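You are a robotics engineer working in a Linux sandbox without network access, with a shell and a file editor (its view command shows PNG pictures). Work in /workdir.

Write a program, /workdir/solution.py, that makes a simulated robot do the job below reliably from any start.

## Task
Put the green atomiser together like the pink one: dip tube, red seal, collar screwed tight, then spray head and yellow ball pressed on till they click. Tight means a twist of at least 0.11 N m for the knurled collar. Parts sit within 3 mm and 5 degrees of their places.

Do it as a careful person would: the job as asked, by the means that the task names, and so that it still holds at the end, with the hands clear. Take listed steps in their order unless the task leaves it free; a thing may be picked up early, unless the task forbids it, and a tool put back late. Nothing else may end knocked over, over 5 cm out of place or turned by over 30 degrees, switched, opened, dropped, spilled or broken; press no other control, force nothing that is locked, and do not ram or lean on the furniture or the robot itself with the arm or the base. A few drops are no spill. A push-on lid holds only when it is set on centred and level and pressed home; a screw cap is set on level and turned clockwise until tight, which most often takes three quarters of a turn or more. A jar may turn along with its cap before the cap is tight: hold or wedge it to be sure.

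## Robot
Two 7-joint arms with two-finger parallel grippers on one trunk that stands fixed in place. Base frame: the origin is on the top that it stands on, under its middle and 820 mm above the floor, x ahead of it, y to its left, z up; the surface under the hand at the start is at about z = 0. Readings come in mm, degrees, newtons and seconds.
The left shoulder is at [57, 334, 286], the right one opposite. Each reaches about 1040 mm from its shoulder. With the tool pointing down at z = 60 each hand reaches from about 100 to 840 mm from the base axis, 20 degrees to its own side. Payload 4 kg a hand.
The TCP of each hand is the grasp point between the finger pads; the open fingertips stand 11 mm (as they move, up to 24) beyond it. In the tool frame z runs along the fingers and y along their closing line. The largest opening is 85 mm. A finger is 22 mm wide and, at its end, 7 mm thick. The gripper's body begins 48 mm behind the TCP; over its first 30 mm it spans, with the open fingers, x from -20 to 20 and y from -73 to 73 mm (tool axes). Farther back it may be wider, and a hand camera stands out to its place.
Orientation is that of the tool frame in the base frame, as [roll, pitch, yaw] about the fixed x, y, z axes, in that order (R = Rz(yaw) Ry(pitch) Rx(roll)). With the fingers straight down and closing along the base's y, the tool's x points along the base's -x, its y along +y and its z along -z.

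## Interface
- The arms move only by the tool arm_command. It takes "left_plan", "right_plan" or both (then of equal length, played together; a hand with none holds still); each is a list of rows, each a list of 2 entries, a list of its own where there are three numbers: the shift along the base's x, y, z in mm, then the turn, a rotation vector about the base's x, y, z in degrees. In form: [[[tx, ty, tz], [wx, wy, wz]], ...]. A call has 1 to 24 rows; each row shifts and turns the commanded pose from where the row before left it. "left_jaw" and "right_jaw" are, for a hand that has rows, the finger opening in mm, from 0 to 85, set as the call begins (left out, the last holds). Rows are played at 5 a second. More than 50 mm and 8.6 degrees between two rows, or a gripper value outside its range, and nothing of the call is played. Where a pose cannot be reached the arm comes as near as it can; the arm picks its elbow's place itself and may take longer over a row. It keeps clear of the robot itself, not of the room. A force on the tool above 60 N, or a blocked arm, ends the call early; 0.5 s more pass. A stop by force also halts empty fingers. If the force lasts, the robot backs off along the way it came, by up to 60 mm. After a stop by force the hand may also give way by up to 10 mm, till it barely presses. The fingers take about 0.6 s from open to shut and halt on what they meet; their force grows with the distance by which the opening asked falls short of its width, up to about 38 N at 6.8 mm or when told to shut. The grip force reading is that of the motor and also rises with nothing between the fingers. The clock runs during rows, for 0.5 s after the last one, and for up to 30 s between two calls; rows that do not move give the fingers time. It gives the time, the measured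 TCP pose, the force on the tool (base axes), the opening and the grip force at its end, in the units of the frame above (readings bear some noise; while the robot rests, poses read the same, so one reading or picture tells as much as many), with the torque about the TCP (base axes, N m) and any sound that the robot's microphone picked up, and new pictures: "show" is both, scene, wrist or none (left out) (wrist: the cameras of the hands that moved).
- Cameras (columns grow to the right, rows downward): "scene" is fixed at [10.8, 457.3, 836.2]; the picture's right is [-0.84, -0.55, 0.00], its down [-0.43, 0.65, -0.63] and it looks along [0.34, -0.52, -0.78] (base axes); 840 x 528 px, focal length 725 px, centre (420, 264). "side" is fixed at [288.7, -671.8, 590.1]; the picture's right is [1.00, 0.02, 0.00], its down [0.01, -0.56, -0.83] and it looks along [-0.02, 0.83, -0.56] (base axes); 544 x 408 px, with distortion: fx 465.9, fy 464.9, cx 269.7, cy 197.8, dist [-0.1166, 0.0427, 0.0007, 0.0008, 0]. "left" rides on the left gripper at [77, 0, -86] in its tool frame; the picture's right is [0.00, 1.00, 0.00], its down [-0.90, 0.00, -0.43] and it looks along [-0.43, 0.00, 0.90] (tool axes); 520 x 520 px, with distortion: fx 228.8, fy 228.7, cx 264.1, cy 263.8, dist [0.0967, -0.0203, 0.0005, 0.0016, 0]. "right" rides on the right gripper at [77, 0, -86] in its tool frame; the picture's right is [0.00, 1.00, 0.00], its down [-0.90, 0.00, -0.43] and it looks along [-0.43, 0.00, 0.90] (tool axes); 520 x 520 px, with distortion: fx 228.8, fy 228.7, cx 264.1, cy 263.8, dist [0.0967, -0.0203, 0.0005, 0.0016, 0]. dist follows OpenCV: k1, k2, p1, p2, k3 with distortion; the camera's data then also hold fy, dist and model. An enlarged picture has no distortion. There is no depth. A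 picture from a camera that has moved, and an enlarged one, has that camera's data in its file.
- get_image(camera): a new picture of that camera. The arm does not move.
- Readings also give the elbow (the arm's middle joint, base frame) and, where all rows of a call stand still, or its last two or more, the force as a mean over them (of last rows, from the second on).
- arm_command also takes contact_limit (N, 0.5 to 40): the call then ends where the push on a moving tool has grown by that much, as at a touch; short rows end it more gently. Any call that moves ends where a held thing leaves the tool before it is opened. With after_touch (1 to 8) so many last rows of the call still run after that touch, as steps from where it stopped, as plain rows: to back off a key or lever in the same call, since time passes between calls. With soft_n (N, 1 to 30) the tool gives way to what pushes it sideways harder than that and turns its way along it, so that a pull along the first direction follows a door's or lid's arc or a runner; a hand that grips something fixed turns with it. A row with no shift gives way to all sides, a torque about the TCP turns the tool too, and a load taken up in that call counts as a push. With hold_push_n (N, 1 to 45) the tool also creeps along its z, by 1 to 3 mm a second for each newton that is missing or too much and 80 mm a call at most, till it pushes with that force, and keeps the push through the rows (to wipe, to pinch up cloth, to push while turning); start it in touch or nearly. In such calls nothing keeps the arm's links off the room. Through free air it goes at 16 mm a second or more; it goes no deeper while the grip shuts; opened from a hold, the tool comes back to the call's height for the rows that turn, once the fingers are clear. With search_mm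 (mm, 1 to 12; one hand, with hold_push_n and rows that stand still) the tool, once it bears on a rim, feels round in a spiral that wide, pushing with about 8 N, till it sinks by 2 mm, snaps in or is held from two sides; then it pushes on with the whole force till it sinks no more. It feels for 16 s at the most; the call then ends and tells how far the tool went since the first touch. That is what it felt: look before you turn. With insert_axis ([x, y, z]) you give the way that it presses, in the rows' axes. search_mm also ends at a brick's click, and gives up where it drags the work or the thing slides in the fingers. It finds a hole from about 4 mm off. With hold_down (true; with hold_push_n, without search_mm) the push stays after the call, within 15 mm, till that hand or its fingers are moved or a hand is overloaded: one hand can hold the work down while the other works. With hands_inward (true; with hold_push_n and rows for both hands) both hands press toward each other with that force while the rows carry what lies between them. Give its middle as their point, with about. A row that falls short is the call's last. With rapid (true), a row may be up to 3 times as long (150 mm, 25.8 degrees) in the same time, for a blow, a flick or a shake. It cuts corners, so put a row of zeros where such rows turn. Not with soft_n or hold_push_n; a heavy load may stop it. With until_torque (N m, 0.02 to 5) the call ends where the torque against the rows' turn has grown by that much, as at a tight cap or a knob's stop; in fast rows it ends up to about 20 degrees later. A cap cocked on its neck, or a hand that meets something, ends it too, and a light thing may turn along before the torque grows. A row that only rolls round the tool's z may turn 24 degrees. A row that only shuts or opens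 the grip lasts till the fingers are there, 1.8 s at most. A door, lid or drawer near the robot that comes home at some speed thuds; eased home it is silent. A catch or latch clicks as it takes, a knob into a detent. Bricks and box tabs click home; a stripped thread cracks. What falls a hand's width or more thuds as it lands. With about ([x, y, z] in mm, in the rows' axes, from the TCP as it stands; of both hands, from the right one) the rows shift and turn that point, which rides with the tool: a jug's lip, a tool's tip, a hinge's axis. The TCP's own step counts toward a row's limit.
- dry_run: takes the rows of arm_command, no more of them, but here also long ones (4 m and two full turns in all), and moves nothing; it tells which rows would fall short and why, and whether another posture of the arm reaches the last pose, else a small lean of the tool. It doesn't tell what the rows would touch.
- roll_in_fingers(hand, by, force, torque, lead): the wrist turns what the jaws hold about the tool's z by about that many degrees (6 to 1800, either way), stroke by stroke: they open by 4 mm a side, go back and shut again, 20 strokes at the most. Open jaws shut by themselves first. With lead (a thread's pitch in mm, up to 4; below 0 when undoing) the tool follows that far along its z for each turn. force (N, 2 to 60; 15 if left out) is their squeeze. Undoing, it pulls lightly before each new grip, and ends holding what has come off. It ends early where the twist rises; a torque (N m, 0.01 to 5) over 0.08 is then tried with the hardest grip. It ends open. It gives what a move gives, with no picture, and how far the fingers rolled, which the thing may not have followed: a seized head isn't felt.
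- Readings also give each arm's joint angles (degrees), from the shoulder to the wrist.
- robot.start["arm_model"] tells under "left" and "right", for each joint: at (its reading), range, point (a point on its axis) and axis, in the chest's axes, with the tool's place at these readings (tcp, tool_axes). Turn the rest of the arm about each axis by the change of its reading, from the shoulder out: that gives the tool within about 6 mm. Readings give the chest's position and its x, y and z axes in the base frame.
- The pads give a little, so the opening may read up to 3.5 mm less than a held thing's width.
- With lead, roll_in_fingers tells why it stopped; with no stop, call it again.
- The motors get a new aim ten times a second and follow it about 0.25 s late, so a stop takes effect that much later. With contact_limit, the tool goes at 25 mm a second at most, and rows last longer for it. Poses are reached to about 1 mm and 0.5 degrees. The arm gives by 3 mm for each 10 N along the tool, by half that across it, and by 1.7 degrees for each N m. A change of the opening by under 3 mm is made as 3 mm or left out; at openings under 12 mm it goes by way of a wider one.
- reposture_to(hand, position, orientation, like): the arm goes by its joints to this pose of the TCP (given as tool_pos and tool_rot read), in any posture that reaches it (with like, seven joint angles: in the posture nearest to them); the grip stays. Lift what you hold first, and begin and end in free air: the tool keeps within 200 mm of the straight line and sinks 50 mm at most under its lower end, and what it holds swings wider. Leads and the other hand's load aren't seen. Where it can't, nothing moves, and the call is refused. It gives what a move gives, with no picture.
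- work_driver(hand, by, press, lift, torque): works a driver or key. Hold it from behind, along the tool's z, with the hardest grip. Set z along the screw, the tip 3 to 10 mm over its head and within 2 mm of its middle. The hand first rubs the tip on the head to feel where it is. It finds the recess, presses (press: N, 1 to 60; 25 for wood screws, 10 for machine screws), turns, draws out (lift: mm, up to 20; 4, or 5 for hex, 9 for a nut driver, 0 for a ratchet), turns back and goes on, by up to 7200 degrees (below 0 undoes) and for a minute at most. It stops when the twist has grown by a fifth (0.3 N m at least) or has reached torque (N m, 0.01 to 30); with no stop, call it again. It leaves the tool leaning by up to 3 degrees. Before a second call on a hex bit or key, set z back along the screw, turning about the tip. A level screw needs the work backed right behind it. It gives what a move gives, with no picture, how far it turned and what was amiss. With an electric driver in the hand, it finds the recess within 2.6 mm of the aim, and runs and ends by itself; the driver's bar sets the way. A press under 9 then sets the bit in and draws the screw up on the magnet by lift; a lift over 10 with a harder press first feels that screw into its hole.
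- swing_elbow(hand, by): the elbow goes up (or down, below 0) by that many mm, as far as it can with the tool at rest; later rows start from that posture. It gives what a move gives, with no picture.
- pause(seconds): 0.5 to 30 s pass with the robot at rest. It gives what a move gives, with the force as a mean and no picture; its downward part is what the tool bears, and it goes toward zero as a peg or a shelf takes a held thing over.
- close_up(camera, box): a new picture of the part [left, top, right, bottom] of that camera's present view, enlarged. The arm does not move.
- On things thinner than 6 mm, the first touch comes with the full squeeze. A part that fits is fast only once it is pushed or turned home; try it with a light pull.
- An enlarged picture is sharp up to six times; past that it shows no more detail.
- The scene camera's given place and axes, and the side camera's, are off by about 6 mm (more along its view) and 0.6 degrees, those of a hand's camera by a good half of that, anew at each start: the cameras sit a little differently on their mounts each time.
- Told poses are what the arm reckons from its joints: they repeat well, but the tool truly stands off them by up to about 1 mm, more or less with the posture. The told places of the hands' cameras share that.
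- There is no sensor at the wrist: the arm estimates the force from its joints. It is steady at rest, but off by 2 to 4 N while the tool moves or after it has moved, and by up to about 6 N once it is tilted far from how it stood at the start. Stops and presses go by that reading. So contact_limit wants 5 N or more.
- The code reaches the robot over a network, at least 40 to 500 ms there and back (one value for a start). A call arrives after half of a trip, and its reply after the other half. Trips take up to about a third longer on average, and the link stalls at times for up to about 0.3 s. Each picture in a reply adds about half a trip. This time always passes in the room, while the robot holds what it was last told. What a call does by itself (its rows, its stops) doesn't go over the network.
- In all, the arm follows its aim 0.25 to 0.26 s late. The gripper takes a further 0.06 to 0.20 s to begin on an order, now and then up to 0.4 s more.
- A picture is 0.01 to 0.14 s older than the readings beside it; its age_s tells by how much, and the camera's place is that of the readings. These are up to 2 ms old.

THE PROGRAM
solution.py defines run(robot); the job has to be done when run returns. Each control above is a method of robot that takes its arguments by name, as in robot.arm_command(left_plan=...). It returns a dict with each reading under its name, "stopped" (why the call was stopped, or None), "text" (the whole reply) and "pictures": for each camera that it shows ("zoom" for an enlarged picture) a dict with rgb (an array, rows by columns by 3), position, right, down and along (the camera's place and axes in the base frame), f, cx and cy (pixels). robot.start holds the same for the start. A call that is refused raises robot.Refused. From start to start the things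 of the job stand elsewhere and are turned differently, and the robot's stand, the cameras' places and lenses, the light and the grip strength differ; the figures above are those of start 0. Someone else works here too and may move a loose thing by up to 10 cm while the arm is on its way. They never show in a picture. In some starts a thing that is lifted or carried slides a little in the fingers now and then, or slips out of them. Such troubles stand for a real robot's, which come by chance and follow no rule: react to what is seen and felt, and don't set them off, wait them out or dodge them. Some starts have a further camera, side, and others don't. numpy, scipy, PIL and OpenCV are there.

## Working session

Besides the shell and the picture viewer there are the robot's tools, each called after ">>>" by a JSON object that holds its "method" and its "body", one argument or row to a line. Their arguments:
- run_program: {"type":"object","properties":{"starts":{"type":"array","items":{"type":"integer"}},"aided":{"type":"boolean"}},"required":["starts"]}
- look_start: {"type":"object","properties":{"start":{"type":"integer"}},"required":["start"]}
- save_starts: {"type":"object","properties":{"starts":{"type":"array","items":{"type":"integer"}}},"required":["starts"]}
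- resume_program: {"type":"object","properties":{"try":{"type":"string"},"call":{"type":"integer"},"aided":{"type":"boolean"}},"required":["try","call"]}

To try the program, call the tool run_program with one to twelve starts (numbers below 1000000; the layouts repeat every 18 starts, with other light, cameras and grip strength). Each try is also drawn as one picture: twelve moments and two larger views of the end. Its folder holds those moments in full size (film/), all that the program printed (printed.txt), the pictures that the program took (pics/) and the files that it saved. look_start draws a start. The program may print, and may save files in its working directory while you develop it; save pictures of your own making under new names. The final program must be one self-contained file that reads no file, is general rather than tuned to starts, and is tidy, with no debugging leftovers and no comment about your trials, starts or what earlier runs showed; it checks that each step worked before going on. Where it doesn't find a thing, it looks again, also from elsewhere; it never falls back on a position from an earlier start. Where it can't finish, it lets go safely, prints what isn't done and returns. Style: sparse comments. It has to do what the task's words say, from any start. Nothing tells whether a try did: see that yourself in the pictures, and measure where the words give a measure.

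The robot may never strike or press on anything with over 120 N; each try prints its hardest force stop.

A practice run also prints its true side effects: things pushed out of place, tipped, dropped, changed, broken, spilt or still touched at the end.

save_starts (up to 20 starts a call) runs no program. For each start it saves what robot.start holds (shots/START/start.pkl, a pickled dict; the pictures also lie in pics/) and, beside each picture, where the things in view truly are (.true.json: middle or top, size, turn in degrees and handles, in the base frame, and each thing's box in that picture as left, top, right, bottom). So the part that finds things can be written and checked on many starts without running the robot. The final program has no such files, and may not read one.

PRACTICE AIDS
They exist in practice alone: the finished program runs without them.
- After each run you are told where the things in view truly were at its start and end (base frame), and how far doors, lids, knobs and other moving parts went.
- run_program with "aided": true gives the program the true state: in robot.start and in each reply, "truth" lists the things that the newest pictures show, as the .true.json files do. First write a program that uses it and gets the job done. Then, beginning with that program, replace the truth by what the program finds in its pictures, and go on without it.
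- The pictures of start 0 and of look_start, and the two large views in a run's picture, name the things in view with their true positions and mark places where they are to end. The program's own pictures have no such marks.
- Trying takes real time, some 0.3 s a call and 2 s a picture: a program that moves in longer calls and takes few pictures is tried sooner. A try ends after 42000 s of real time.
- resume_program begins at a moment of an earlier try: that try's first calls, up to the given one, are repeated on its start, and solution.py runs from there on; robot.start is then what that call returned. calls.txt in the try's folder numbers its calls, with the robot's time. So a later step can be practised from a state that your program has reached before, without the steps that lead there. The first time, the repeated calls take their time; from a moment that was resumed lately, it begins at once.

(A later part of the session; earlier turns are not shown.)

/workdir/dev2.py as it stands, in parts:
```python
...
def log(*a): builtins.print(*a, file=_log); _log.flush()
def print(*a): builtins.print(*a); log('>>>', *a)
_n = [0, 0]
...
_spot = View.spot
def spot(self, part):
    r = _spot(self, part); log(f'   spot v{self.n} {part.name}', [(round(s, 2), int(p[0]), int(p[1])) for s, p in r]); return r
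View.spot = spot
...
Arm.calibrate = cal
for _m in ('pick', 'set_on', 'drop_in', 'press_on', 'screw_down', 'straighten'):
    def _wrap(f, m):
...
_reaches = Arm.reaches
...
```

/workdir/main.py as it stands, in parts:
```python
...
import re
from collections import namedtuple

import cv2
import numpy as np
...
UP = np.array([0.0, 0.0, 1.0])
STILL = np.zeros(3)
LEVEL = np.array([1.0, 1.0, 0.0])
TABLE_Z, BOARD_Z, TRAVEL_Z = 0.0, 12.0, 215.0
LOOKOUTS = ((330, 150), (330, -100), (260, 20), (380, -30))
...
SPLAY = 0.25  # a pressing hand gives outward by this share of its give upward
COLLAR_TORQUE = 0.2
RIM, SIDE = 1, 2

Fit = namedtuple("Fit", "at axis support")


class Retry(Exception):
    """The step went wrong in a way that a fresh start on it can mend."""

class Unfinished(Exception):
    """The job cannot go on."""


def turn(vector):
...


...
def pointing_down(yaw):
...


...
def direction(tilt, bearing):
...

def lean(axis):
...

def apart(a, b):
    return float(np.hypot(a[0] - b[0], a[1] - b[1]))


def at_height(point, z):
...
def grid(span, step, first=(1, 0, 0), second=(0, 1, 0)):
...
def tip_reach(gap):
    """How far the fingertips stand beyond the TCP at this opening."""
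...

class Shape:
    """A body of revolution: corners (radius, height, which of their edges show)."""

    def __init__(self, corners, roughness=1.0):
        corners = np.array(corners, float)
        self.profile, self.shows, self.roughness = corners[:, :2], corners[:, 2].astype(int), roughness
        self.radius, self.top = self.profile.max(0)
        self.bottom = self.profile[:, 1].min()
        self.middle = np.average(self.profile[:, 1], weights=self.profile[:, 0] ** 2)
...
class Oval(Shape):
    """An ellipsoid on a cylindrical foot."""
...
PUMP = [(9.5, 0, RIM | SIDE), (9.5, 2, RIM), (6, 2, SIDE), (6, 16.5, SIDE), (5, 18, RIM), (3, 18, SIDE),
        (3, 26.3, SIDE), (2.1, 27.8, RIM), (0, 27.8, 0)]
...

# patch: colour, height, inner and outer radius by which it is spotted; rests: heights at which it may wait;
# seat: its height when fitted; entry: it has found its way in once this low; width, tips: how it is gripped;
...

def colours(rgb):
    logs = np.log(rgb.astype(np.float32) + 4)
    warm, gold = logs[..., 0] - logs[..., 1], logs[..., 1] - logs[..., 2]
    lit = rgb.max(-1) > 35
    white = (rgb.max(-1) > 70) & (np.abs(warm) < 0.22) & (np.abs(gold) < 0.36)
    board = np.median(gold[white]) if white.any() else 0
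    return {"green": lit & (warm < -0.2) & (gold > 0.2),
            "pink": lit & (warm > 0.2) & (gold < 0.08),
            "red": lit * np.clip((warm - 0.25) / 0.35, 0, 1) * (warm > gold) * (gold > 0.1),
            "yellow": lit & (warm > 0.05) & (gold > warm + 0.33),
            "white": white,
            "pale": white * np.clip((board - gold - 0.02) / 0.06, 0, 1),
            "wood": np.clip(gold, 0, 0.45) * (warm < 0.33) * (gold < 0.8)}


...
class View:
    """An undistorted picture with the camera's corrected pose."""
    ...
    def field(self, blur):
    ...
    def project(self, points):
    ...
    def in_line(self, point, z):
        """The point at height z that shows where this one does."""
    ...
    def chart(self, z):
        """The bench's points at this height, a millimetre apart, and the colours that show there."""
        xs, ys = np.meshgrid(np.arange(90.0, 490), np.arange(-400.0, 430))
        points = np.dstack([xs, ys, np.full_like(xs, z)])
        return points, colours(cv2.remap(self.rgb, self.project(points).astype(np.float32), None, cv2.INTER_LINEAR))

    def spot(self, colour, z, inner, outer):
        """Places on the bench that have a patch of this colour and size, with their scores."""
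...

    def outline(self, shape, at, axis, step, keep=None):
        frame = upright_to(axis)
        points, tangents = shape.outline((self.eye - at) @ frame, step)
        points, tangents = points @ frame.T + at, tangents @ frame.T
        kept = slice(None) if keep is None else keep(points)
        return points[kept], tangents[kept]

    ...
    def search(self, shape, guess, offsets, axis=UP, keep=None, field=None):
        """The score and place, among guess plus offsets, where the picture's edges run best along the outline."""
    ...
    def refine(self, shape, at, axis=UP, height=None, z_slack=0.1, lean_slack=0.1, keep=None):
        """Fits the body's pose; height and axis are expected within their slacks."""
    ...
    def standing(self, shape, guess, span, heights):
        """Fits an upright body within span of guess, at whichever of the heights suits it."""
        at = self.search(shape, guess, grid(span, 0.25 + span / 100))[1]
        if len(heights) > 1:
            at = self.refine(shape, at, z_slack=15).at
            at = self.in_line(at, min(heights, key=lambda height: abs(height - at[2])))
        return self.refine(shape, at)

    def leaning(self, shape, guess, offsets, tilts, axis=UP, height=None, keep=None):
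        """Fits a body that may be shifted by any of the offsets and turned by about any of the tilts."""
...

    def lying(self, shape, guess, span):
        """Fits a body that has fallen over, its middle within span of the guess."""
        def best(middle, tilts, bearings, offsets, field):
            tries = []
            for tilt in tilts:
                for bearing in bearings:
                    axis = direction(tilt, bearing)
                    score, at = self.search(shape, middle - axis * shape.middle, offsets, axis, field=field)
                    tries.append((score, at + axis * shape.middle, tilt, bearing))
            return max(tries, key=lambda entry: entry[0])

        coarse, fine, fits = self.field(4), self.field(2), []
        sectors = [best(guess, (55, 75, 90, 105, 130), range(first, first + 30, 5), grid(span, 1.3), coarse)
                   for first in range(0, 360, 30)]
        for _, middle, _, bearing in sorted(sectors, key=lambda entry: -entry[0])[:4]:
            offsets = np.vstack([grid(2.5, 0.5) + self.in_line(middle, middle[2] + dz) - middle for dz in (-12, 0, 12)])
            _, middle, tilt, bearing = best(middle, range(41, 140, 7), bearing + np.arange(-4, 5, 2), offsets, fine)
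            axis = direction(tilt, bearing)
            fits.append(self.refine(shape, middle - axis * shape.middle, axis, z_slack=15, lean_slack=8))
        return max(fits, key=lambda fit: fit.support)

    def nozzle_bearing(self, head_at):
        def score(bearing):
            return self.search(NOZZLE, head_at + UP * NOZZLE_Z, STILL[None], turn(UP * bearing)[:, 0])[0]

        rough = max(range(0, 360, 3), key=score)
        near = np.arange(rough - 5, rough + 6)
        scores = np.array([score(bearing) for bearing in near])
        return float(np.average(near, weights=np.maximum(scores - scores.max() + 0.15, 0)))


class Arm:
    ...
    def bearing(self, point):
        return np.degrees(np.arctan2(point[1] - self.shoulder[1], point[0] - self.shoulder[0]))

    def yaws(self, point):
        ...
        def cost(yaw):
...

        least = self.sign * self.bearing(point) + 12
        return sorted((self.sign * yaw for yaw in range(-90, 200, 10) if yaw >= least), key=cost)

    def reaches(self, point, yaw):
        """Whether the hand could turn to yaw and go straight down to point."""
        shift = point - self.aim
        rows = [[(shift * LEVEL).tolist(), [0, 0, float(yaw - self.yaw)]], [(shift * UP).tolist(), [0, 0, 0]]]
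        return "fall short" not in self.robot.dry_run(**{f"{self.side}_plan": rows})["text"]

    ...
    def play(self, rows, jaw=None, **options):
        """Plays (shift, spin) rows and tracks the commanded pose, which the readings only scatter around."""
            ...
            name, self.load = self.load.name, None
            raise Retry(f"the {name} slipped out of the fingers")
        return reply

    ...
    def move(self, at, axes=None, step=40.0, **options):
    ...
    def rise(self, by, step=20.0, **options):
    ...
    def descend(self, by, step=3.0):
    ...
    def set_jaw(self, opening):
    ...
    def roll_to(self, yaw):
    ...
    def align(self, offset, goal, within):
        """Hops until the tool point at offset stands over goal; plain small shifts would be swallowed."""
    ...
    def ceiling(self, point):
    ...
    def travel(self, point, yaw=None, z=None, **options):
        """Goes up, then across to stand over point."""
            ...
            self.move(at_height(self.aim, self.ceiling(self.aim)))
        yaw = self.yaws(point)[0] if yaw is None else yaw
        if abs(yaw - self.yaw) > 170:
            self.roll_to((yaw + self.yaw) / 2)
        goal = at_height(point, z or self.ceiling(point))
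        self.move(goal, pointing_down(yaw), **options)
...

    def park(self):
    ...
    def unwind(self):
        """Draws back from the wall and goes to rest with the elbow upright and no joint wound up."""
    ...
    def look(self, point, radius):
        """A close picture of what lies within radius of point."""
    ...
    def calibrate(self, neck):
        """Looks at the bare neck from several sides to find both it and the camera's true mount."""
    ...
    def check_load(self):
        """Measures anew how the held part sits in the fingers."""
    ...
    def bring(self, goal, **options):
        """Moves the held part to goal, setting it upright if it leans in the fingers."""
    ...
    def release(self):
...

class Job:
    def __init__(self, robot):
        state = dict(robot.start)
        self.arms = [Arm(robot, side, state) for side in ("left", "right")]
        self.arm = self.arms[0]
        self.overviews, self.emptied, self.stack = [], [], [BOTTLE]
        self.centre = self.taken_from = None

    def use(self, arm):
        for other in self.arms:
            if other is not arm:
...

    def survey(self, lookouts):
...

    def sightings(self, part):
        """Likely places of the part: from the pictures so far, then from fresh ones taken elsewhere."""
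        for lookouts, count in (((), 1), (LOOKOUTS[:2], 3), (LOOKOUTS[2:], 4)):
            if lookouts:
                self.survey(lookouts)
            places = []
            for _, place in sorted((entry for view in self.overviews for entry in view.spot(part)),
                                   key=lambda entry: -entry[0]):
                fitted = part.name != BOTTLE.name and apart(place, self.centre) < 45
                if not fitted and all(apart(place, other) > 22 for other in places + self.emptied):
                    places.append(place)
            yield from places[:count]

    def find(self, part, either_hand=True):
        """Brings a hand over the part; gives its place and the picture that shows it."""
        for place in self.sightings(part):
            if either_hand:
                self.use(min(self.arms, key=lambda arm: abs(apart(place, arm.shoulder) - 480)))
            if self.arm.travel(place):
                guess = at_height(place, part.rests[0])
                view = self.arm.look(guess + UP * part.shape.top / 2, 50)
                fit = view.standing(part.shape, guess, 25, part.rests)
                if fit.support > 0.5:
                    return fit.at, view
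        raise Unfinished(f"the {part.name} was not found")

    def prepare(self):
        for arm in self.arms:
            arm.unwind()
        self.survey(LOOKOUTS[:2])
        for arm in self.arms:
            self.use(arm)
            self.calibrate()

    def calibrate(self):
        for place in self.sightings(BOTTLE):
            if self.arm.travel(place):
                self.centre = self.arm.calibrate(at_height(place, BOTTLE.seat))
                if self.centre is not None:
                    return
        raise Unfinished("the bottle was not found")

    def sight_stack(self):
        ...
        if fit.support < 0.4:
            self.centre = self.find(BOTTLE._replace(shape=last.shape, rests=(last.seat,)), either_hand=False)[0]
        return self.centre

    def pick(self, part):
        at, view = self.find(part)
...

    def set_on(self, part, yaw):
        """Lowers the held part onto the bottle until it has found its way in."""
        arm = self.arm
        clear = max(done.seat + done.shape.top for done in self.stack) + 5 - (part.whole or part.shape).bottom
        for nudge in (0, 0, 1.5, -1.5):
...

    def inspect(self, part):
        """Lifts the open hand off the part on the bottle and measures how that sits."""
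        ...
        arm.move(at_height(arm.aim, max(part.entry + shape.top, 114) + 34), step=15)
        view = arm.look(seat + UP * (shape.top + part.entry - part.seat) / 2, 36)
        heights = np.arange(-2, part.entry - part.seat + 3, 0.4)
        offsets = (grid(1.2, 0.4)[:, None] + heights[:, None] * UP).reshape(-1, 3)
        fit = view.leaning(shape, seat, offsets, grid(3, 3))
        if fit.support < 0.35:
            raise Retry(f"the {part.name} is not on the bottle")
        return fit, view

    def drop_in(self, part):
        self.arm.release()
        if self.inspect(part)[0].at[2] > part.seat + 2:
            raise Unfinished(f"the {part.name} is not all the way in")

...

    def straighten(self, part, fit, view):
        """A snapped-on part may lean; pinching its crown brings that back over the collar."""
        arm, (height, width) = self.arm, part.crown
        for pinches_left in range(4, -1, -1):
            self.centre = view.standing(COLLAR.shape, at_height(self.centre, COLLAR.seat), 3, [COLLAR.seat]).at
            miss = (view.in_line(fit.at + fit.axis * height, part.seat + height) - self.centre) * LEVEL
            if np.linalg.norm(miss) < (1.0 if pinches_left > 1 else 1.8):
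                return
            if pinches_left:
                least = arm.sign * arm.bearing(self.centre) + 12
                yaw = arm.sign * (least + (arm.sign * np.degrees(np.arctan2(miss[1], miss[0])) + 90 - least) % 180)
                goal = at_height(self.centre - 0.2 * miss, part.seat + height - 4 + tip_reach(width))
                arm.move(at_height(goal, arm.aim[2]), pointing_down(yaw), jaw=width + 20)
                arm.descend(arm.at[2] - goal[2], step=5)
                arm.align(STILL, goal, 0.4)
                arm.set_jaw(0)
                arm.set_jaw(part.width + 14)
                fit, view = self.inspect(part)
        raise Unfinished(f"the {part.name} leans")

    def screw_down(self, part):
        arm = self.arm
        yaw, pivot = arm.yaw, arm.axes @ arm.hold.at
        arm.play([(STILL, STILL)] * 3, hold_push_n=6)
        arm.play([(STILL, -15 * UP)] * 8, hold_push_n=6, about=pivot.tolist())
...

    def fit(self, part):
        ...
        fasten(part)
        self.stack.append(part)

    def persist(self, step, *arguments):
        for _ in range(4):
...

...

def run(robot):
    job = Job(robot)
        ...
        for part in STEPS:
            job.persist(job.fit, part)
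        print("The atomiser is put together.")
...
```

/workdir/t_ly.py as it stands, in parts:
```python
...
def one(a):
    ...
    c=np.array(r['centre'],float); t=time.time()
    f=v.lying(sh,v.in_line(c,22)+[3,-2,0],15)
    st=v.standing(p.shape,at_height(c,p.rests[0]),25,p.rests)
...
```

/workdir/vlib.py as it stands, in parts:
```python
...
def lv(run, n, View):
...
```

```bash
cd /workdir && python3 - <<'EOF'
s=open('main.py').read()
a=s.index('        coarse, fine, fits ='); b=s.index('    def nozzle_bearing')
s=s[:a]+'''        coarse, fine, fits = self.field(4), self.field(2), []
        sectors = [best(guess, (60, 82, 103, 130), range(first, first + 30, 3), grid(span, 1.3), coarse)
                   for first in range(0, 360, 30)]
        for _, middle, _, bearing in sorted(sectors, key=lambda entry: -entry[0])[:3]:
            offsets = np.vstack([grid(4.2, 0.6) + self.in_line(middle, middle[2] + dz) - middle for dz in (-11, 0, 11)])
            _, middle, tilt, bearing = best(middle, range(40, 140, 7), bearing + np.arange(-3, 4, 1.5), offsets, fine)
            axis = direction(tilt, bearing)
            fits.append(self.refine(shape, middle - axis * shape.middle, axis, z_slack=15, lean_slack=8))
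        return max(fits, key=lambda fit: fit.support)

'''+s[b:]
open('main.py','w').write(s)
EOF
sed -i 's/f=v.lying(sh,v.in_line(c,22)+\[3,-2,0\],15)/f=v.lying(sh,v.in_line(c,22)+[3,-2,0],21 if p is TUBE else 15)/' t_ly.py
OMP_NUM_THREADS=1 python3 t_ly.py | sort -k2,2 -k1,1 | cut -c1-140
cat > t_sp.py <<'EOF'
import json,cv2,numpy as np,sys,time,glob,re
from main import *
from vlib import *
for d in sorted(glob.glob('runs/02[35]_*')):
    vs=[lv(d[5:],n,View) for n in (1,2)]
    c=np.array([float(x) for x in re.findall(r'\[([^\]]*)\]',[l for l in open(d+'/log.txt') if 'MOUNT right' in l][-1])[1].split()])
    out=d[5:]
    for patch in (('pink',152,0,15),('pink',152,0,12)):
        L=sorted((e for v in vs for e in v.spot(*patch)),key=lambda e:-e[0])[:3]
        out+=' | '+' '.join(f"{sc:.2f}({q[0]-c[0]:.0f},{q[1]-c[1]:.0f})" for sc,q in L)
    print(out)
EOF
python3 t_sp.py
```

```text
0 ball true [145. -98.  14.] 71 100.0 fit [145.8 -98.8   9.8] 71 b53 sup 1.00 stand 0.51 5.7s
1 ball true [ 149. -136.   15.] 71 52.0 fit [ 149.2 -136.1   14. ] 68 b-61 sup 0.97 stand 0.51 6.0s
3 ball true [ 203. -149.   14.] 71 -48.0 fit [ 204.1 -148.2   13.9] 68 b1 sup 0.96 stand 0.51 6.5s
4 ball true [ 162. -178.   14.] 71 21.0 fit [ 161.9 -178.2   13.7] 68 b-28 sup 0.96 stand 0.50 6.0s
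6 ball true [178. -85.  21.] 46 -64.0 fit [177.7 -84.8  21.7] 46 b-14 sup 1.00 stand 0.62 6.1s
7 ball true [ 206. -229.   27.] 90 -81.0 fit [ 206.  -228.    25.9] 93 b-171 sup 0.98 stand 0.66 6.5s
0 dip tube true [320.  97.  19.] 82 -119.0 fit [320.7  96.5  18.9] 85 b149 sup 0.74 stand 0.12 18.8s
1 dip tube true [391. 123.  30.] 133 -98.0 fit [391.4 123.4  29.6] 134 b-1 sup 0.64 stand 0.24 17.9s
3 dip tube true [300. 110.  25.] 103 -88.0 fit [300.6 110.   24.6] 103 b-175 sup 0.78 stand 0.20 18.8s
4 dip tube true [266. 106.  19.] 82 -83.0 fit [265.9 106.   18.2] 82 b-179 sup 0.78 stand 0.21 18.6s
6 dip tube true [331. 131.  19.] 82 -29.0 fit [330.8 131.4  19.2] 83 b-85 sup 0.81 stand 0.10 18.0s
7 dip tube true [390. 101.  56.] 0 -102.0 fit [417.6  63.4  16.3] 91 b78 sup 0.52 stand 0.78 18.8s
0 spray head true [ 312. -162.   19.] 90 85.0 fit [ 312.2 -159.3   19.8] 90 b-5 sup 0.83 stand 0.31 7.6s
1 spray head true [351. -89.  19.] 90 69.0 fit [345.7 -85.7  30.4] 139 b61 sup 0.42 stand 0.33 7.2s
3 spray head true [ 353. -106.   19.] 90 99.0 fit [ 349.5 -104.1   16.7] 138 b95 sup 0.42 stand 0.34 6.7s
4 spray head true [ 318. -117.   19.] 90 83.0 fit [ 318.7 -113.6   20.2] 90 b-8 sup 0.87 stand 0.33 7.6s
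6 spray head true [341. -92.  19.] 90 -169.0 fit [337.4 -92.7  20.1] 90 b101 sup 0.83 stand 0.28 7.5s
7 spray head true [ 298. -163.   25.] 90 -92.0 fit [ 298.8 -162.5   20.6] 90 b-2 sup 0.87 stand 0.49 6.8s
023_start40 | 0.27(75,-150) 0.27(30,-119) | 0.30(23,-117) 0.20(80,-154)
023_start41 | 0.34(44,-157) 0.20(34,-120) | 0.26(23,-124) 0.25(43,-154) 0.19(19,327)
023_start46 | 0.26(39,-162) 0.25(6,-114) 0.20(4,366) | 0.30(-1,-111) 0.21(6,347) 0.20(44,-169)
023_start47 | 0.31(65,-147) 0.26(33,-121) | 0.29(27,-122) 0.23(63,-145)
023_start48 | 0.25(1,-104) 0.24(49,412) 0.24(31,-158) | 0.28(50,416) 0.27(-7,-100) 0.26(29,-155)
023_start49 | 0.30(66,-150) 0.26(24,-127) | 0.30(17,-128) 0.21(62,-148)
023_start50 | 0.27(50,-157) 0.26(13,-113) 0.19(-22,357) | 0.29(4,-110) 0.25(-14,360) 0.21(46,-152)
023_start52 | 0.27(64,-153) 0.17(22,-124) | 0.29(64,-153) 0.24(20,-124)
023_start53 | 0.27(35,-163) 0.25(44,404) 0.17(-3,-108) | 0.33(44,402) 0.25(36,-165) 0.25(-1,-106)
023_start54 | 0.26(33,-159) 0.26(53,402) 0.25(3,-108) | 0.30(54,401) 0.29(-5,-104) 0.23(22,353)
023_start55 | 0.33(67,-145) 0.29(19,-127) | 0.31(13,-129) 0.25(74,-147)
023_start57 | 0.27(64,-143) 0.26(18,-116) | 0.29(11,-114) 0.25(62,-142)
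025_start0 | 0.26(37,-157) 0.26(7,-106) 0.22(57,401) | 0.30(-1,-102) 0.26(59,400) 0.21(24,350)
025_start1 | 0.33(74,-144) 0.29(24,-127) | 0.31(17,-128) 0.26(81,-147)
025_start3 | 0.29(65,-152) 0.27(15,-121) | 0.31(8,-119) 0.22(61,-150)
025_start4 | 0.31(29,-121) 0.28(71,-151) | 0.30(23,-119) 0.20(67,-147)
025_start6 | 0.29(61,-152) 0.27(24,-124) | 0.29(16,-122) 0.21(58,-150)
025_start7 | 0.31(-0,-105) 0.22(92,405) 0.18(38,359) | 0.31(-3,-101) 0.28(91,407) 0.22(20,-154)
```

```bash
cd /workdir && python3 - <<'EOF'
s=open('main.py').read()
s=s.replace('"pink": lit & (warm > 0.2) & (gold < 0.08)','"pink": lit & (warm > 0.2) & (warm < 0.8) & (gold < 0.12)')
open('main.py','w').write(s)
EOF
cat > t_sp.py <<'EOF'
import json,cv2,numpy as np,sys,time,glob,re
from main import *
from vlib import *
ims=[]
for d in sorted(glob.glob('runs/02[35]_*')):
    vs=[lv(d[5:],n,View) for n in (1,2)]
    L=open(d+'/log.txt').read()
    c=np.array([float(x) for x in re.findall(r'\[([^\]]*)\]',[l for l in L.split('\n') if 'MOUNT right' in l][-1])[1].split()])
    yaw=float(re.search(r'bottle \[[^\]]*\] y(-?\d+)',L).group(1))+90
    p=c+turn(UP*yaw)@[50,-155,0]
    out=d[5:]
    for patch in (('pink',100,0,32),('pink',120,0,26)):
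        L=sorted((e for v in vs for e in v.spot(*patch)),key=lambda e:-e[0])[:2]
        out+=' | '+' '.join(f"{sc:.2f}({q[0]-p[0]:.0f},{q[1]-p[1]:.0f})" for sc,q in L)
    print(out)
    P,m=vs[1].chart(100); v=vs[1]
    rgb=cv2.remap(v.rgb,v.project(P).astype(np.float32),None,cv2.INTER_LINEAR)[...,::-1]
    u=(float(p[0]-90),float(p[1]+400))
    ims.append(np.vstack([cv2.getRectSubPix(x,(160,160),u) for x in (rgb.copy(),np.dstack([m['pink'].astype(np.uint8)*255]*3))]))
cv2.imwrite('v/a.png',np.hstack(ims[::2]))
EOF
python3 t_sp.py
```

```text
023_start40 | 0.19(44,-15) 0.16(-23,20) | 0.22(29,-11) 0.20(-29,21)
023_start41 | 0.16(-7,-28) 0.16(-1,3) | 0.21(-5,-17) 0.16(-5,15)
023_start46 | 0.17(34,-30) 0.16(-17,29) | 0.22(15,-23) 0.20(-21,33)
023_start47 |  | 0.19(17,-11) 0.16(-29,28)
023_start48 | 0.16(-21,33) | 0.20(-25,41) 0.16(31,598)
023_start49 | 0.18(37,-9) | 0.22(22,-5) 0.18(-34,19)
023_start50 | 0.17(38,-25) 0.15(-21,29) | 0.21(24,-17) 0.19(-26,33)
023_start52 | 0.16(40,-12) | 0.19(25,-7) 0.17(-27,24)
023_start53 | 0.16(14,-43) | 0.20(12,-25) 0.16(-19,39)
023_start54 | 0.17(35,-29) 0.17(-13,36) | 0.22(19,-20) 0.21(-18,41)
023_start55 | 0.20(38,4) 0.17(38,-21) | 0.24(24,2) 0.19(-38,18)
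023_start57 | 0.16(42,-9) 0.15(-30,25) | 0.19(26,-4) 0.19(-37,27)
025_start0 | 0.17(39,-27) 0.17(-9,36) | 0.21(18,-20) 0.21(-14,42)
025_start1 | 0.20(44,3) 0.18(44,-22) | 0.25(31,-4) 0.20(-32,20)
025_start3 | 0.19(41,-18) 0.16(-32,18) | 0.23(25,-13) 0.21(-39,21)
025_start4 | 0.18(-24,18) 0.17(41,-17) | 0.22(-30,20) 0.21(25,-12)
025_start6 | 0.16(39,-16) 0.15(-25,21) | 0.20(18,-10) 0.19(-29,22)
025_start7 | 0.18(-9,34) | 0.23(-11,41)
```

View /workdir/v/a.png

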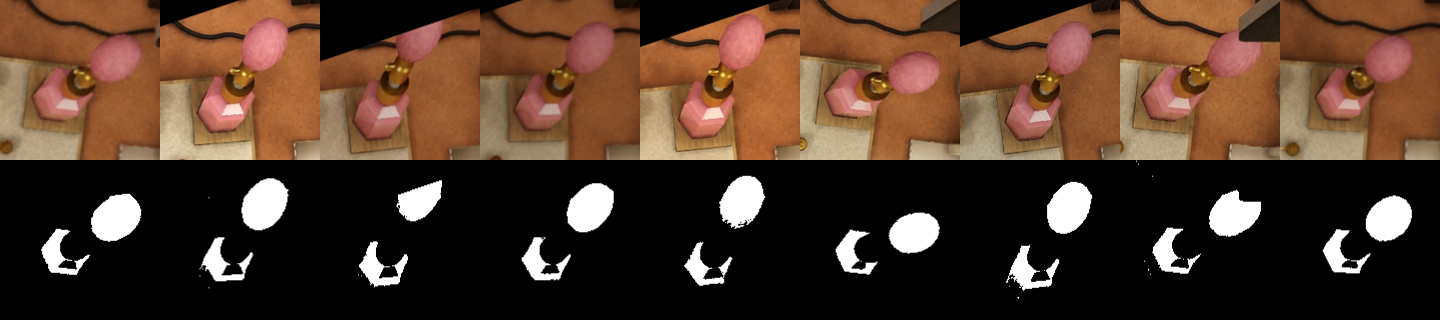

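```bash
cd /workdir && python3 - <<'EOF'
s=open('main.py').read()
def rep(a,b):
    global s
    assert s.count(a)==1,(s.count(a),a)
    s=s.replace(a,b)
def between(a,b,new):
    global s
    i=s.index(a); j=s.index(b,i); s=s[:i]+new+s[j:]

rep('''COLLAR_TORQUE = 0.2
RIM, SIDE = 1, 2

Fit = namedtuple("Fit", "at axis support")
''','''COLLAR_TORQUE = 0.2
SLANT = 40.0  # between the hand and a fallen part's axis when it is stood up
RIM, SIDE = 1, 2

Fit = namedtuple("Fit", "at axis support")
Obstacle = namedtuple("Obstacle", "at half_width top")
''')
rep('''class Unfinished(Exception):''','''class Slipped(Retry):
    """The held part has left the fingers."""


class Unfinished(Exception):''')
rep('''def apart(a, b):''','''def bearing_of(vector):
    return np.degrees(np.arctan2(vector[1], vector[0]))


def wrapped(angle):
    return (angle + 180) % 360 - 180


def apart(a, b):''')
rep('''class Shape:''','''def hand_spheres(gap):
    """Rows (x, y, z, radius) in the tool frame that roughly fill the hand, the two fingertips first."""
    half = gap / 2
    pairs = [(0, half + 4, 17, 7), (6, half + 4, 17, 6), (-6, half + 4, 17, 6), (0, half + 6, -5, 11),
             (0, half + 15, -40, 18), (0, 48, -78, 19)]
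    return np.array([(x, side * y, z, r) for x, y, z, r in pairs for side in (1, -1)]
                    + [(0, 0, -110, 42), (-42, 0, -100, 22), (83, 0, -99, 24), (55, 0, -165, 38)])


class Shape:''')
between('# patch: colour','def colours','''# patches: colour, height, inner and outer radius by which it is spotted; rests: heights at which it may stand;
# seat: its height when fitted; entry: it has found its way in once this low; width, tips: how it is gripped;
# shoulder: height and jaw opening for a push from above; crown: height and width of the top of one that snaps on;
# whole: its shape with what shows only out of its stand.
Part = namedtuple("Part", "name shape patches rests seat entry width tips shoulder crown whole fallen",
                  defaults=(0, 0, 0, None, None, None, None))
# How a part lies once fallen over, and where the fingertips go (along, above its axis) in a square and a slanted grip.
Fallen = namedtuple("Fallen", "tilts square slanted")

BOTTLE = Part("bottle", Shape([(10.5, -9, 0), (10.5, 0, RIM), (6.95, 0, RIM), (5.45, -1.5, RIM), (5.45, -9, 0)]),
              [("green", 55, 0, 28)], rests=(86,), seat=86)
TUBE = Part("dip tube", Shape([(0, 0, 0)] + PUMP), [("white", 74, 0, 8), ("pale", 20, 0, 6)], rests=(70,),
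            seat=86, entry=88, width=12, tips=4, fallen=Fallen((82, 103, 130), (14, -3.5), (10.5, 1.5)),
            whole=Shape([(0, -56, 0), (2, -56, RIM | SIDE), (2, -10.5, SIDE), (4.5, -5, SIDE), (4.5, 0, 0)] + PUMP))
SEAL = Part("seal", Shape([(6.55, 0, 0), (9.8, 0, RIM | SIDE), (9.8, 4, RIM), (6.55, 4, RIM)]),
            [("red", 27, 6, 10)], rests=(24, BOARD_Z, TABLE_Z), seat=88, entry=103.4, width=19.7, tips=-0.3,
            shoulder=(4, 14))
COLLAR = Part("collar", Shape([(6.75, 0, 0), (15.05, 0, RIM | SIDE), (15.05, 17, RIM), (6.75, 17, RIM)]),
              [("yellow", 25, 7, 15)], rests=(BOARD_Z, TABLE_Z), seat=77.2, entry=84.8, width=30, tips=3,
              fallen=Fallen((90,), (8.5, -6), (6, -2)))
HEAD = Part("spray head", Shape([(0, 0, 0), (8.97, 0, RIM | SIDE), (8.97, 17, RIM | SIDE), (6.97, 19, RIM),
                                 (3, 19, SIDE), (3, 26, SIDE), (2, 27.5, RIM), (0, 27.5, 0)]),
            [("yellow", 26, 0, 9)], rests=(BOARD_Z, TABLE_Z), seat=104, entry=112.4, width=18, tips=2,
            shoulder=(19, 10), crown=(25, 6), fallen=Fallen((90,), (-1.5, -4), (0, 4)))
BALL = Part("ball", Oval(6.9, 16.5, 28.5, 20.1, roughness=2.5), [("yellow", 40, 0, 16)], rests=(BOARD_Z, TABLE_Z),
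            seat=123.4, entry=128, width=31, tips=19, shoulder=(46.5, 14), crown=(28.5, 31),
            fallen=Fallen((50, 71, 90), (28.5, -8), (24, -4)))
MODEL = Part("pink atomiser", BALL.shape, [("pink", 152, 0, 16)], rests=(BALL.seat,), seat=BALL.seat)
STEPS = (TUBE, SEAL, COLLAR, HEAD, BALL)


''')
rep('def lying(self, shape, guess, span):','def lying(self, shape, guess, span, tilts):')
rep('''best(guess, (60, 82, 103, 130), range(first, first + 30, 3), grid(span, 1.3), coarse)
                   for first''','''best(guess, tilts, range(first, first + 30, 3), grid(span, 1.3), coarse)
                   for first''')
rep('for _, middle, _, bearing in sorted(sectors','for _, middle, tilt, bearing in sorted(sectors')
rep('''best(middle, range(40, 140, 7), bearing + np.arange(-3, 4, 1.5), offsets, fine)''','''best(middle, tilt + np.arange(-14, 15, 7), bearing + np.arange(-3, 4, 1.5),
                                            offsets, fine)''')
rep('''            at = self.refine(shape, at, z_slack=15).at
            at = self.in_line(at, min(heights, key=lambda height: abs(height - at[2])))
''','''            at = self.refine(shape, at, z_slack=15).at
            nearest = min(heights, key=lambda height: abs(height - at[2]))
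            at = self.in_line(at, nearest) if abs(nearest - at[2]) < 6 else at
''')
rep('''    def outline(self, shape, at, axis, step, keep=None):''','''    def shows(self, colour, z, inner, outer, at):
        """How much of a ring about this place has the colour."""
        points, masks = self.chart(z)
        radius = np.linalg.norm(points - at_height(at, z), axis=2)
        return float(masks[colour][(radius > inner) & (radius < outer)].mean())

    def clearing(self):
        """The radius and middle of the widest bare stretch of the board."""
        points, masks = self.chart(BOARD_Z)
        bare = np.pad(cv2.medianBlur(masks["white"].astype(np.uint8), 5), 1)
        room = cv2.distanceTransform(bare, cv2.DIST_L2, 5)[1:-1, 1:-1]
        return float(room.max()), points.reshape(-1, 3)[room.argmax()]

    def outline(self, shape, at, axis, step, keep=None):''')
rep('np.arange(90.0, 490)','np.arange(90.0, 460)')
rep('''        return np.degrees(np.arctan2(point[1] - self.shoulder[1], point[0] - self.shoulder[0]))
''','''        return bearing_of(np.subtract(point[:2], self.shoulder[:2]))

    def wound(self, point, yaw, period=360, margin=6):
        """The yaw, give or take whole periods, that lies first within the last joint's range at this point."""
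        least = self.sign * self.bearing(point) + margin
        return self.sign * (least + (self.sign * yaw - least) % period)
''')
rep('''        least = self.sign * self.bearing(point) + 12
        return sorted((self.sign * yaw for yaw in range(-90, 200, 10) if yaw >= least), key=cost)

    def reaches(self, point, yaw):
        """Whether the hand could turn to yaw and go straight down to point."""
        shift = point - self.aim
        rows = [[(shift * LEVEL).tolist(), [0, 0, float(yaw - self.yaw)]], [(shift * UP).tolist(), [0, 0, 0]]]
''','''        least = self.sign * self.bearing(point) + 12
        return sorted((self.sign * yaw for yaw in range(-90, 360, 10) if 0 <= yaw - least < 336), key=cost)

    def reaches(self, point, yaw, tilt):
        """Whether the hand could turn to yaw, then tilt and go down to point."""
        shift = point - self.aim
        rows = [[(shift * LEVEL).tolist(), [0, 0, float(yaw - self.yaw)]], [(shift * UP).tolist(), tilt.tolist()]]
''')
rep('raise Retry(f"the {name} slipped out of the fingers")','raise Slipped(f"the {name} slipped out of the fingers")')
rep('''        yaw = self.yaws(point)[0] if yaw is None else yaw
        if abs(yaw - self.yaw) > 170:
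            self.roll_to((yaw + self.yaw) / 2)
''','''        yaw = self.yaws(point)[0] if yaw is None else self.wound(point, yaw)
        if lean(-self.aim_axes[:, 2]) > 15:
            self.move(self.aim, pointing_down(self.yaw))
        if abs(yaw - self.yaw) > 120:
            self.roll_to(yaw - np.sign(yaw - self.yaw) * 90)
''')
between('class Job:','    def use(self','''class Job:
    def __init__(self, robot):
        state = dict(robot.start)
        self.arms = [Arm(robot, side, state) for side in ("left", "right")]
        self.arm = self.arms[0]
        self.overviews, self.emptied, self.obstacles, self.stack = [], [], [], [BOTTLE]
        self.centre = self.heading = self.taken_from = None
        self.lost_over_bottle = False

''')
between('    def sightings(self','    def calibrate(self):','''    def sightings(self, part):
        """Likely places of the part: from the pictures so far, then from fresh ones taken elsewhere."""
        for lookouts, count in (((), 2), (LOOKOUTS[:2], 3), (LOOKOUTS[2:], 4)):
            if lookouts:
                self.survey(lookouts)
            lists = []
            for patch in part.patches:
                places = []
                for _, place in sorted((entry for view in self.overviews for entry in view.spot(*patch)),
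                                       key=lambda entry: -entry[0]):
                    fitted = part in STEPS and apart(place, self.centre) < 40
                    if not fitted and all(apart(place, other) > 22 for other in places + self.emptied):
                        places.append(place)
                lists.append(places)
            yield from (places[rank] for rank in range(count) for places in lists if rank < len(places))

    def find(self, part, either_hand=True):
        """Brings a hand over the part; gives its pose and the picture that shows it."""
        for place in self.sightings(part):
            if either_hand:
                self.use(min(self.arms, key=lambda arm: abs(apart(place, arm.shoulder) - 480)))
            if not self.arm.travel(place):
                continue
            guess = at_height(place, part.rests[0])
            view = self.arm.look(guess + UP * part.shape.top / 2, 50)
            fit = view.standing(part.shape, guess, 25, part.rests)
            if fit.support < 0.7 and part.fallen and place[2] < 50:
                middle = at_height(place, BOARD_Z + part.shape.radius)
                wide = self.arm.look(middle, 75) if part.whole else view
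                lying = wide.lying(part.whole or part.shape, middle, 18, part.fallen.tilts)
                if lying.support > max(0.58, fit.support):
                    return lying, wide
            if fit.support > 0.5:
                return fit, view
        raise Unfinished(f"the {part.name} was not found")

    def prepare(self):
        for arm in self.arms:
            arm.unwind()
        self.survey(LOOKOUTS[:2])
        for arm in self.arms:
            self.use(arm)
            self.calibrate()
        model, view = self.find(MODEL, either_hand=False)
        self.heading = view.nozzle_bearing(at_height(model.at, HEAD.seat))
        self.obstacles = [Obstacle(model.at, 17, BALL.seat + BALL.shape.top)]
        for at in (self.centre, model.at):
            self.obstacles += [Obstacle(at, 41, 27), Obstacle(at, 27, 68)]

''')
rep("either_hand=False)[0]\n        return self.centre","either_hand=False)[0].at\n        return self.centre")
between('    def pick(self','    def set_on(self','''    def crowding(self, at, axes, gap):
        """How far the hand in this pose reaches into the room kept round the obstacles, in all."""
        spheres = hand_spheres(gap)
        points, total = at + spheres[:, :3] @ axes.T, 0.0
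        for obstacle in self.obstacles + [Obstacle(self.centre, 16, self.stack_top())]:
            beside = np.abs((points - obstacle.at) @ turn(UP * self.heading))[:, :2].max(1) - obstacle.half_width
            room = np.maximum(beside, points[:, 2] - obstacle.top) - spheres[:, 3]
            total += np.maximum(3 - room, 0).sum()
        return total

    def stack_top(self):
        return max(done.seat + done.shape.top for done in self.stack)

    def grip(self, part, fit, yaws, tips, slant=0.0):
        """Takes the part with the hand at this angle to its axis; gives the yaw that had the most room."""
        def grip_point(fit, yaw):
            axes = turn(tilt) @ pointing_down(yaw)
            along, above = tips
            return fit.at + along * fit.axis + above * np.cross(fit.axis, side) - axes[:, 2] * tip_reach(part.width)

        def crowding(yaw):
            return self.crowding(grip_point(fit, yaw), turn(tilt) @ pointing_down(yaw), opening)

        arm, shape, opening = self.arm, part.whole if slant and part.whole else part.shape, part.width + 14
        side = turn(UP * bearing_of(fit.axis))[:, 1]
        tilt = side * (lean(fit.axis) - slant) if slant else STILL
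        arm.set_jaw(opening)
        yaws = sorted((arm.wound(fit.at, yaw) for yaw in yaws), key=lambda yaw: round(crowding(yaw) / 2))
        yaw = next((yaw for yaw in yaws if arm.reaches(grip_point(fit, yaw), yaw, tilt)), None)
        if yaw is None:
            raise Unfinished(f"the {part.name} is out of reach")
        goal = grip_point(fit, yaw)
        arm.travel(goal, yaw)
        if slant:
            arm.move(arm.aim, turn(tilt) @ pointing_down(yaw))
        arm.move(goal + UP * (shape.top - part.tips + 10), **({"contact_limit": 7} if crowding(yaw) else {}))
        view = arm.look(fit.at + fit.axis * (shape.top + shape.bottom) / 2, 32 - shape.bottom / 3)
        if lean(fit.axis) < 1:
            fit = view.standing(shape, fit.at, 6, part.rests if fit.at[2] < 50 else fit.at[2:])
        else:
            fit = view.leaning(shape, fit.at, grid(4, 0.3), grid(2, 2), fit.axis)
        if fit.support < 0.45:
            raise Retry(f"the {part.name} is no longer where it was")
        goal = grip_point(fit, yaw)
        arm.align(STILL, goal, 0.5)
        arm.descend(arm.at[2] - goal[2], step=5)
        if arm.at[2] > goal[2] + (4.5 if part is BALL else 2.5):
            for finger in arm.at + hand_spheres(opening)[:2, :3] @ arm.axes.T:
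                self.obstacles.append(Obstacle(finger, 6, finger[2] + 5))
            raise Retry(f"the fingers met something beside the {part.name}")
        arm.set_jaw(0)
        if abs(arm.gap - part.width) > 3:
            arm.set_jaw(opening)
            raise Retry(f"the fingers did not close on the {part.name}")
        in_plane = arm.axes * [1, 0, 1]
        arm.load, arm.hold = part, Fit((fit.at - arm.at) @ in_plane, fit.axis @ in_plane, 1.0)
        self.taken_from = arm.at, yaw
        self.emptied.append(fit.at)
        arm.rise(20 if slant else 20 - (part.whole or part.shape).bottom, step=10)
        return yaw

    def locate(self, part):
        """Finds the part, which may have dropped onto the bottle."""
        if self.lost_over_bottle:
            self.arm.travel(self.centre, jaw=part.width + 14)
            with suppress(Retry):
                fit, view = self.inspect(part)
                if fit.support > 0.6:
                    return fit, view
        return self.find(part)

    def pick(self, part):
        """Takes the part up; gives the yaw that it wants over the bottle, if any."""
        fit, view = self.locate(part)
        if lean(fit.axis) > 25:
            return self.pick_fallen(part, fit)
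        if part is TUBE and fit.at[2] < part.rests[0] + 5:
            self.obstacles.append(Obstacle(fit.at, 17, part.rests[0]))
        if part is HEAD:
            nozzle = view.nozzle_bearing(fit.at)
            return self.grip(part, fit, (nozzle - 180, nozzle), (part.tips, 0)) + self.heading - nozzle
        self.grip(part, fit, self.arm.yaws(fit.at), (part.tips, 0))
        return None

    def pick_fallen(self, part, fit):
        """Lays a fallen part in the open, then takes it slantwise and turns it upright; the tube stays in the hand."""
        arm, bearing = self.arm, bearing_of(fit.axis)
        if self.clearing is None:
            self.clearing = max((view.clearing() for view in self.overviews), key=lambda entry: entry[0])[1]
        if apart(fit.at, self.clearing) > 60 or abs(wrapped(bearing - self.heading)) > 45:
            yaw = self.grip(part, fit, (bearing, bearing + 180), part.fallen.square, 90)
            arm.travel(self.clearing, yaw + self.heading - bearing)
            arm.move(self.clearing + UP * (part.shape.radius + 35))
            arm.descend(30)
            arm.release()
            raise Retry(f"the {part.name} had fallen over and now lies in the open")
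        self.grip(part, fit, (bearing,), part.fallen.slanted, SLANT)
        if part is TUBE:
            return self.heading - 180
        arm.travel(self.clearing, self.heading - 180)
        arm.bring(self.clearing + UP * 40)
        arm.check_load()
        arm.bring(self.clearing + UP * 14)
        arm.descend(18)
        arm.release()
        raise Retry(f"the {part.name} has been stood up")

''')
rep("self.centre = self.heading = self.taken_from = None","self.centre = self.heading = self.clearing = self.taken_from = None")
rep("clear = max(done.seat + done.shape.top for done in self.stack) + 5","clear = self.stack_top() + 5")
rep('''        view = arm.look(seat + UP * (shape.top + part.entry - part.seat) / 2, 36)
''','''        if lean(-arm.aim_axes[:, 2]) > 15:
            arm.move(at_height(seat, arm.aim[2]), pointing_down(arm.yaw))
        view = arm.look(seat + UP * (shape.top + part.entry - part.seat) / 2, 36)
''')
rep('''        if fit.support < 0.35:
            raise Retry(f"the {part.name} is not on''','''        if fit.support < 0.35 or part is SEAL and view.shows("red", fit.at[2] + shape.top, 7, 9.5, fit.at) < 0.15:
            raise Retry(f"the {part.name} is not on''')
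rep("if self.inspect(part)[0].at[2] > part.seat + 2:","if self.inspect(part)[0].at[2] > part.seat + 3:")
between('    def straighten(self','    def screw_down','''    def straighten(self, part, fit, view):
        """A snapped-on part may lean or face aside; pinching its crown centres it over the collar and can turn it."""
        arm, (height, width) = self.arm, part.crown
        for pinches_left in range(4, -1, -1):
            self.centre = view.standing(COLLAR.shape, at_height(self.centre, COLLAR.seat), 3, [COLLAR.seat]).at
            miss = (view.in_line(fit.at + fit.axis * height, part.seat + height) - self.centre) * LEVEL
            twist = wrapped(self.heading - view.nozzle_bearing(fit.at)) if part is HEAD else 0
            if max(np.linalg.norm(miss), abs(twist) / 2.5) < (1.0 if pinches_left > 1 else 1.8):
                return
            if pinches_left:
                yaw = arm.wound(self.centre, bearing_of(miss) + 90, period=180, margin=12 + abs(twist))
                goal = at_height(self.centre - 0.2 * miss, part.seat + height - 4 + tip_reach(width))
                arm.roll_to(yaw)
                arm.move(at_height(goal, arm.aim[2]), pointing_down(yaw), jaw=width + 20)
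                arm.descend(arm.at[2] - goal[2], step=5)
                arm.align(STILL, goal, 0.4)
                arm.set_jaw(0)
                if abs(twist) > 1:
                    arm.move(arm.aim, turn(UP * twist) @ arm.aim_axes)
                arm.set_jaw(part.width + 14)
                fit, view = self.inspect(part)
        raise Unfinished(f"the {part.name} does not sit straight")

''')
between('    def persist(self','def run(robot)','''    def persist(self, part):
        for _ in range(12):
            try:
                return self.fit(part)
            except Retry as trouble:
                print(f"Starting over: {trouble}.")
                self.lost_over_bottle = isinstance(trouble, Slipped) and apart(self.arm.at, self.centre) < 40
                self.overviews = []
        raise Unfinished("too many tries")

    def finish(self):
        """Puts back whatever is still held and takes the hands clear."""
        arm = self.arm
        with suppress(Slipped):
            if arm.load:
                at, yaw = self.taken_from
                arm.travel(at, yaw)
                arm.descend(arm.at[2] - at[2], step=8)
                arm.release()
        arm.move(at_height(arm.aim, max(arm.aim[2], arm.ceiling(arm.aim))))
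        arm.park()


''')
rep("job.persist(job.fit, part)","job.persist(part)")
rep("        self.stack.append(part)\n","        self.stack.append(part)\n        self.lost_over_bottle = False\n")
rep("from collections import namedtuple\n","from collections import namedtuple\nfrom contextlib import suppress\n")
open('main.py','w').write(s)

d=open('dev2.py').read()
d=d.replace('''def spot(self, part):
    r = _spot(self, part); log(f'   spot v{self.n} {part.name}',''','''def spot(self, *patch):
    r = _spot(self, *patch); log(f'   spot v{self.n} {patch}',''')
d=d.replace("def reaches(self, point, yaw):\n    r = _reaches(self, point, yaw); _n[1] += 1; log('   dry', yaw, r)","def reaches(self, point, yaw, tilt):\n    r = _reaches(self, point, yaw, tilt); _n[1] += 1; log('   dry', round(yaw), tilt.round(), r)")
d=d.replace("for _m in ('pick', 'set_on',","for _m in ('pick', 'pick_fallen', 'set_on',")
d+='''
_nb = View.nozzle_bearing
def nb(self, at):
    r = _nb(self, at); log('   NOZ', round(r, 1)); return r
View.nozzle_bearing = nb
_lying = View.lying
def lying(self, shape, *a):
    keep = View.refine; View.refine = _refine
    try: f = _lying(self, shape, *a)
    finally: View.refine = keep
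    log(f'   LYING v{self.n}', f.at, f'tilt {lean(f.axis):.0f} b{bearing_of(f.axis):.0f} sup {f.support:.2f}'); return f
View.lying = lying
_shows = View.shows
def shows(self, *a):
    r = _shows(self, *a); log(f'   RED {r:.2f}'); return r
View.shows = shows
'''
open('dev2.py','w').write(d)
EOF
sed -i 's/,21 if p is TUBE else 15)/,21 if p is TUBE else 18,p.fallen.tilts)/' t_ly.py
OMP_NUM_THREADS=1 python3 t_ly.py | sort -k2,2 -k1,1 | sed -E 's/true.*\] ([0-9]+) [-0-9.]+ fit/\1/' | cut -c1-100; awk 'length>120{print FILENAME": "FNR}' main.py
```

```text
0 ball 71 [145.8 -98.9  10.5] 72 b52 sup 0.98 stand 0.51 5.2s
1 ball 71 [ 149.5 -136.1   11.5] 64 b-55 sup 0.80 stand 0.51 4.8s
3 ball 71 [ 204.4 -147.9   12.7] 63 b-5 sup 0.88 stand 0.51 5.0s
4 ball 71 [ 161.8 -178.2   14. ] 65 b-28 sup 0.96 stand 0.50 5.1s
6 ball 46 [177.8 -84.8  21.3] 46 b-14 sup 1.00 stand 0.62 4.8s
7 ball 90 [ 206.  -228.    25.7] 94 b-171 sup 0.97 stand 0.66 5.1s
0 dip tube 82 [320.7  96.5  18.9] 85 b149 sup 0.74 stand 0.12 11.7s
1 dip tube 133 [392.1 123.4  28.3] 135 b-1 sup 0.65 stand 0.24 11.9s
3 dip tube 103 [300.6 110.   24.6] 103 b-175 sup 0.78 stand 0.20 12.7s
4 dip tube 82 [265.9 106.   18.2] 82 b-179 sup 0.78 stand 0.21 12.5s
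6 dip tube 82 [330.8 131.4  19.2] 83 b-85 sup 0.81 stand 0.10 12.0s
7 dip tube 0 [417.6  63.4  16.3] 91 b78 sup 0.52 stand 0.78 12.3s
0 spray head 90 [ 312.2 -159.3   19.9] 90 b-5 sup 0.84 stand 0.31 2.9s
1 spray head 90 [349.7 -92.2  20.4] 90 b-21 sup 0.73 stand 0.33 2.9s
3 spray head 90 [ 353.9 -110.1   21. ] 90 b9 sup 0.88 stand 0.34 2.9s
4 spray head 90 [ 318.7 -113.6   20.2] 90 b-8 sup 0.86 stand 0.34 2.9s
6 spray head 90 [337.7 -93.   19.1] 92 b100 sup 0.85 stand 0.28 2.9s
7 spray head 90 [ 298.8 -162.5   20.5] 90 b-2 sup 0.88 stand 0.49 2.7s
```

```bash
cd /workdir && python3 - <<'EOF'
s=open('main.py').read()
a='''            _, middle, tilt, bearing = best(middle, tilt + np.arange(-14, 15, 7), bearing + np.arange(-3, 4, 1.5),
                                            offsets, fine)
'''
assert a in s
s=s.replace(a,'''            bearings = bearing + shape.roughness * np.arange(-3, 4, 1.5)
            _, middle, tilt, bearing = best(middle, tilt + np.arange(-14, 15, 7), bearings, offsets, fine)
''')
open('main.py','w').write(s)
EOF
cat > drop.py <<'EOF'

_dropped = set()
_set_on = Job.set_on
def set_on(self, part, yaw):
    if part.name not in _dropped and part in DROPS:
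        _dropped.add(part.name)
        rng = np.random.default_rng(int(abs(self.centre[0] * 1000)) + len(_dropped))
        arm = self.arm
        f, z, sd = HOW(rng)
        arm.travel(self.taken_from[0] * (1 - f) + self.centre * f + rng.normal(0, sd, 3), arm.yaw) if f else None
        if z: arm.move(at_height(arm.aim + rng.normal(0, sd, 3), arm.aim[2] + z if not f else z))
        log('>>> DROP', part.name, round(f, 2), arm.at)
        arm.load = None
        arm.play([(STILL, STILL)] * 5, jaw=part.width + 20)
        raise Slipped('test drop')
    return _set_on(self, part, yaw)
Job.set_on = set_on
EOF
cat > how1.py <<'EOF'
DROPS = STEPS
def HOW(rng): return rng.uniform(0.1, 0.75), None, 4
EOF
cat main.py dev2.py drop.py how1.py > solution.py
```

```text
(no output)
```

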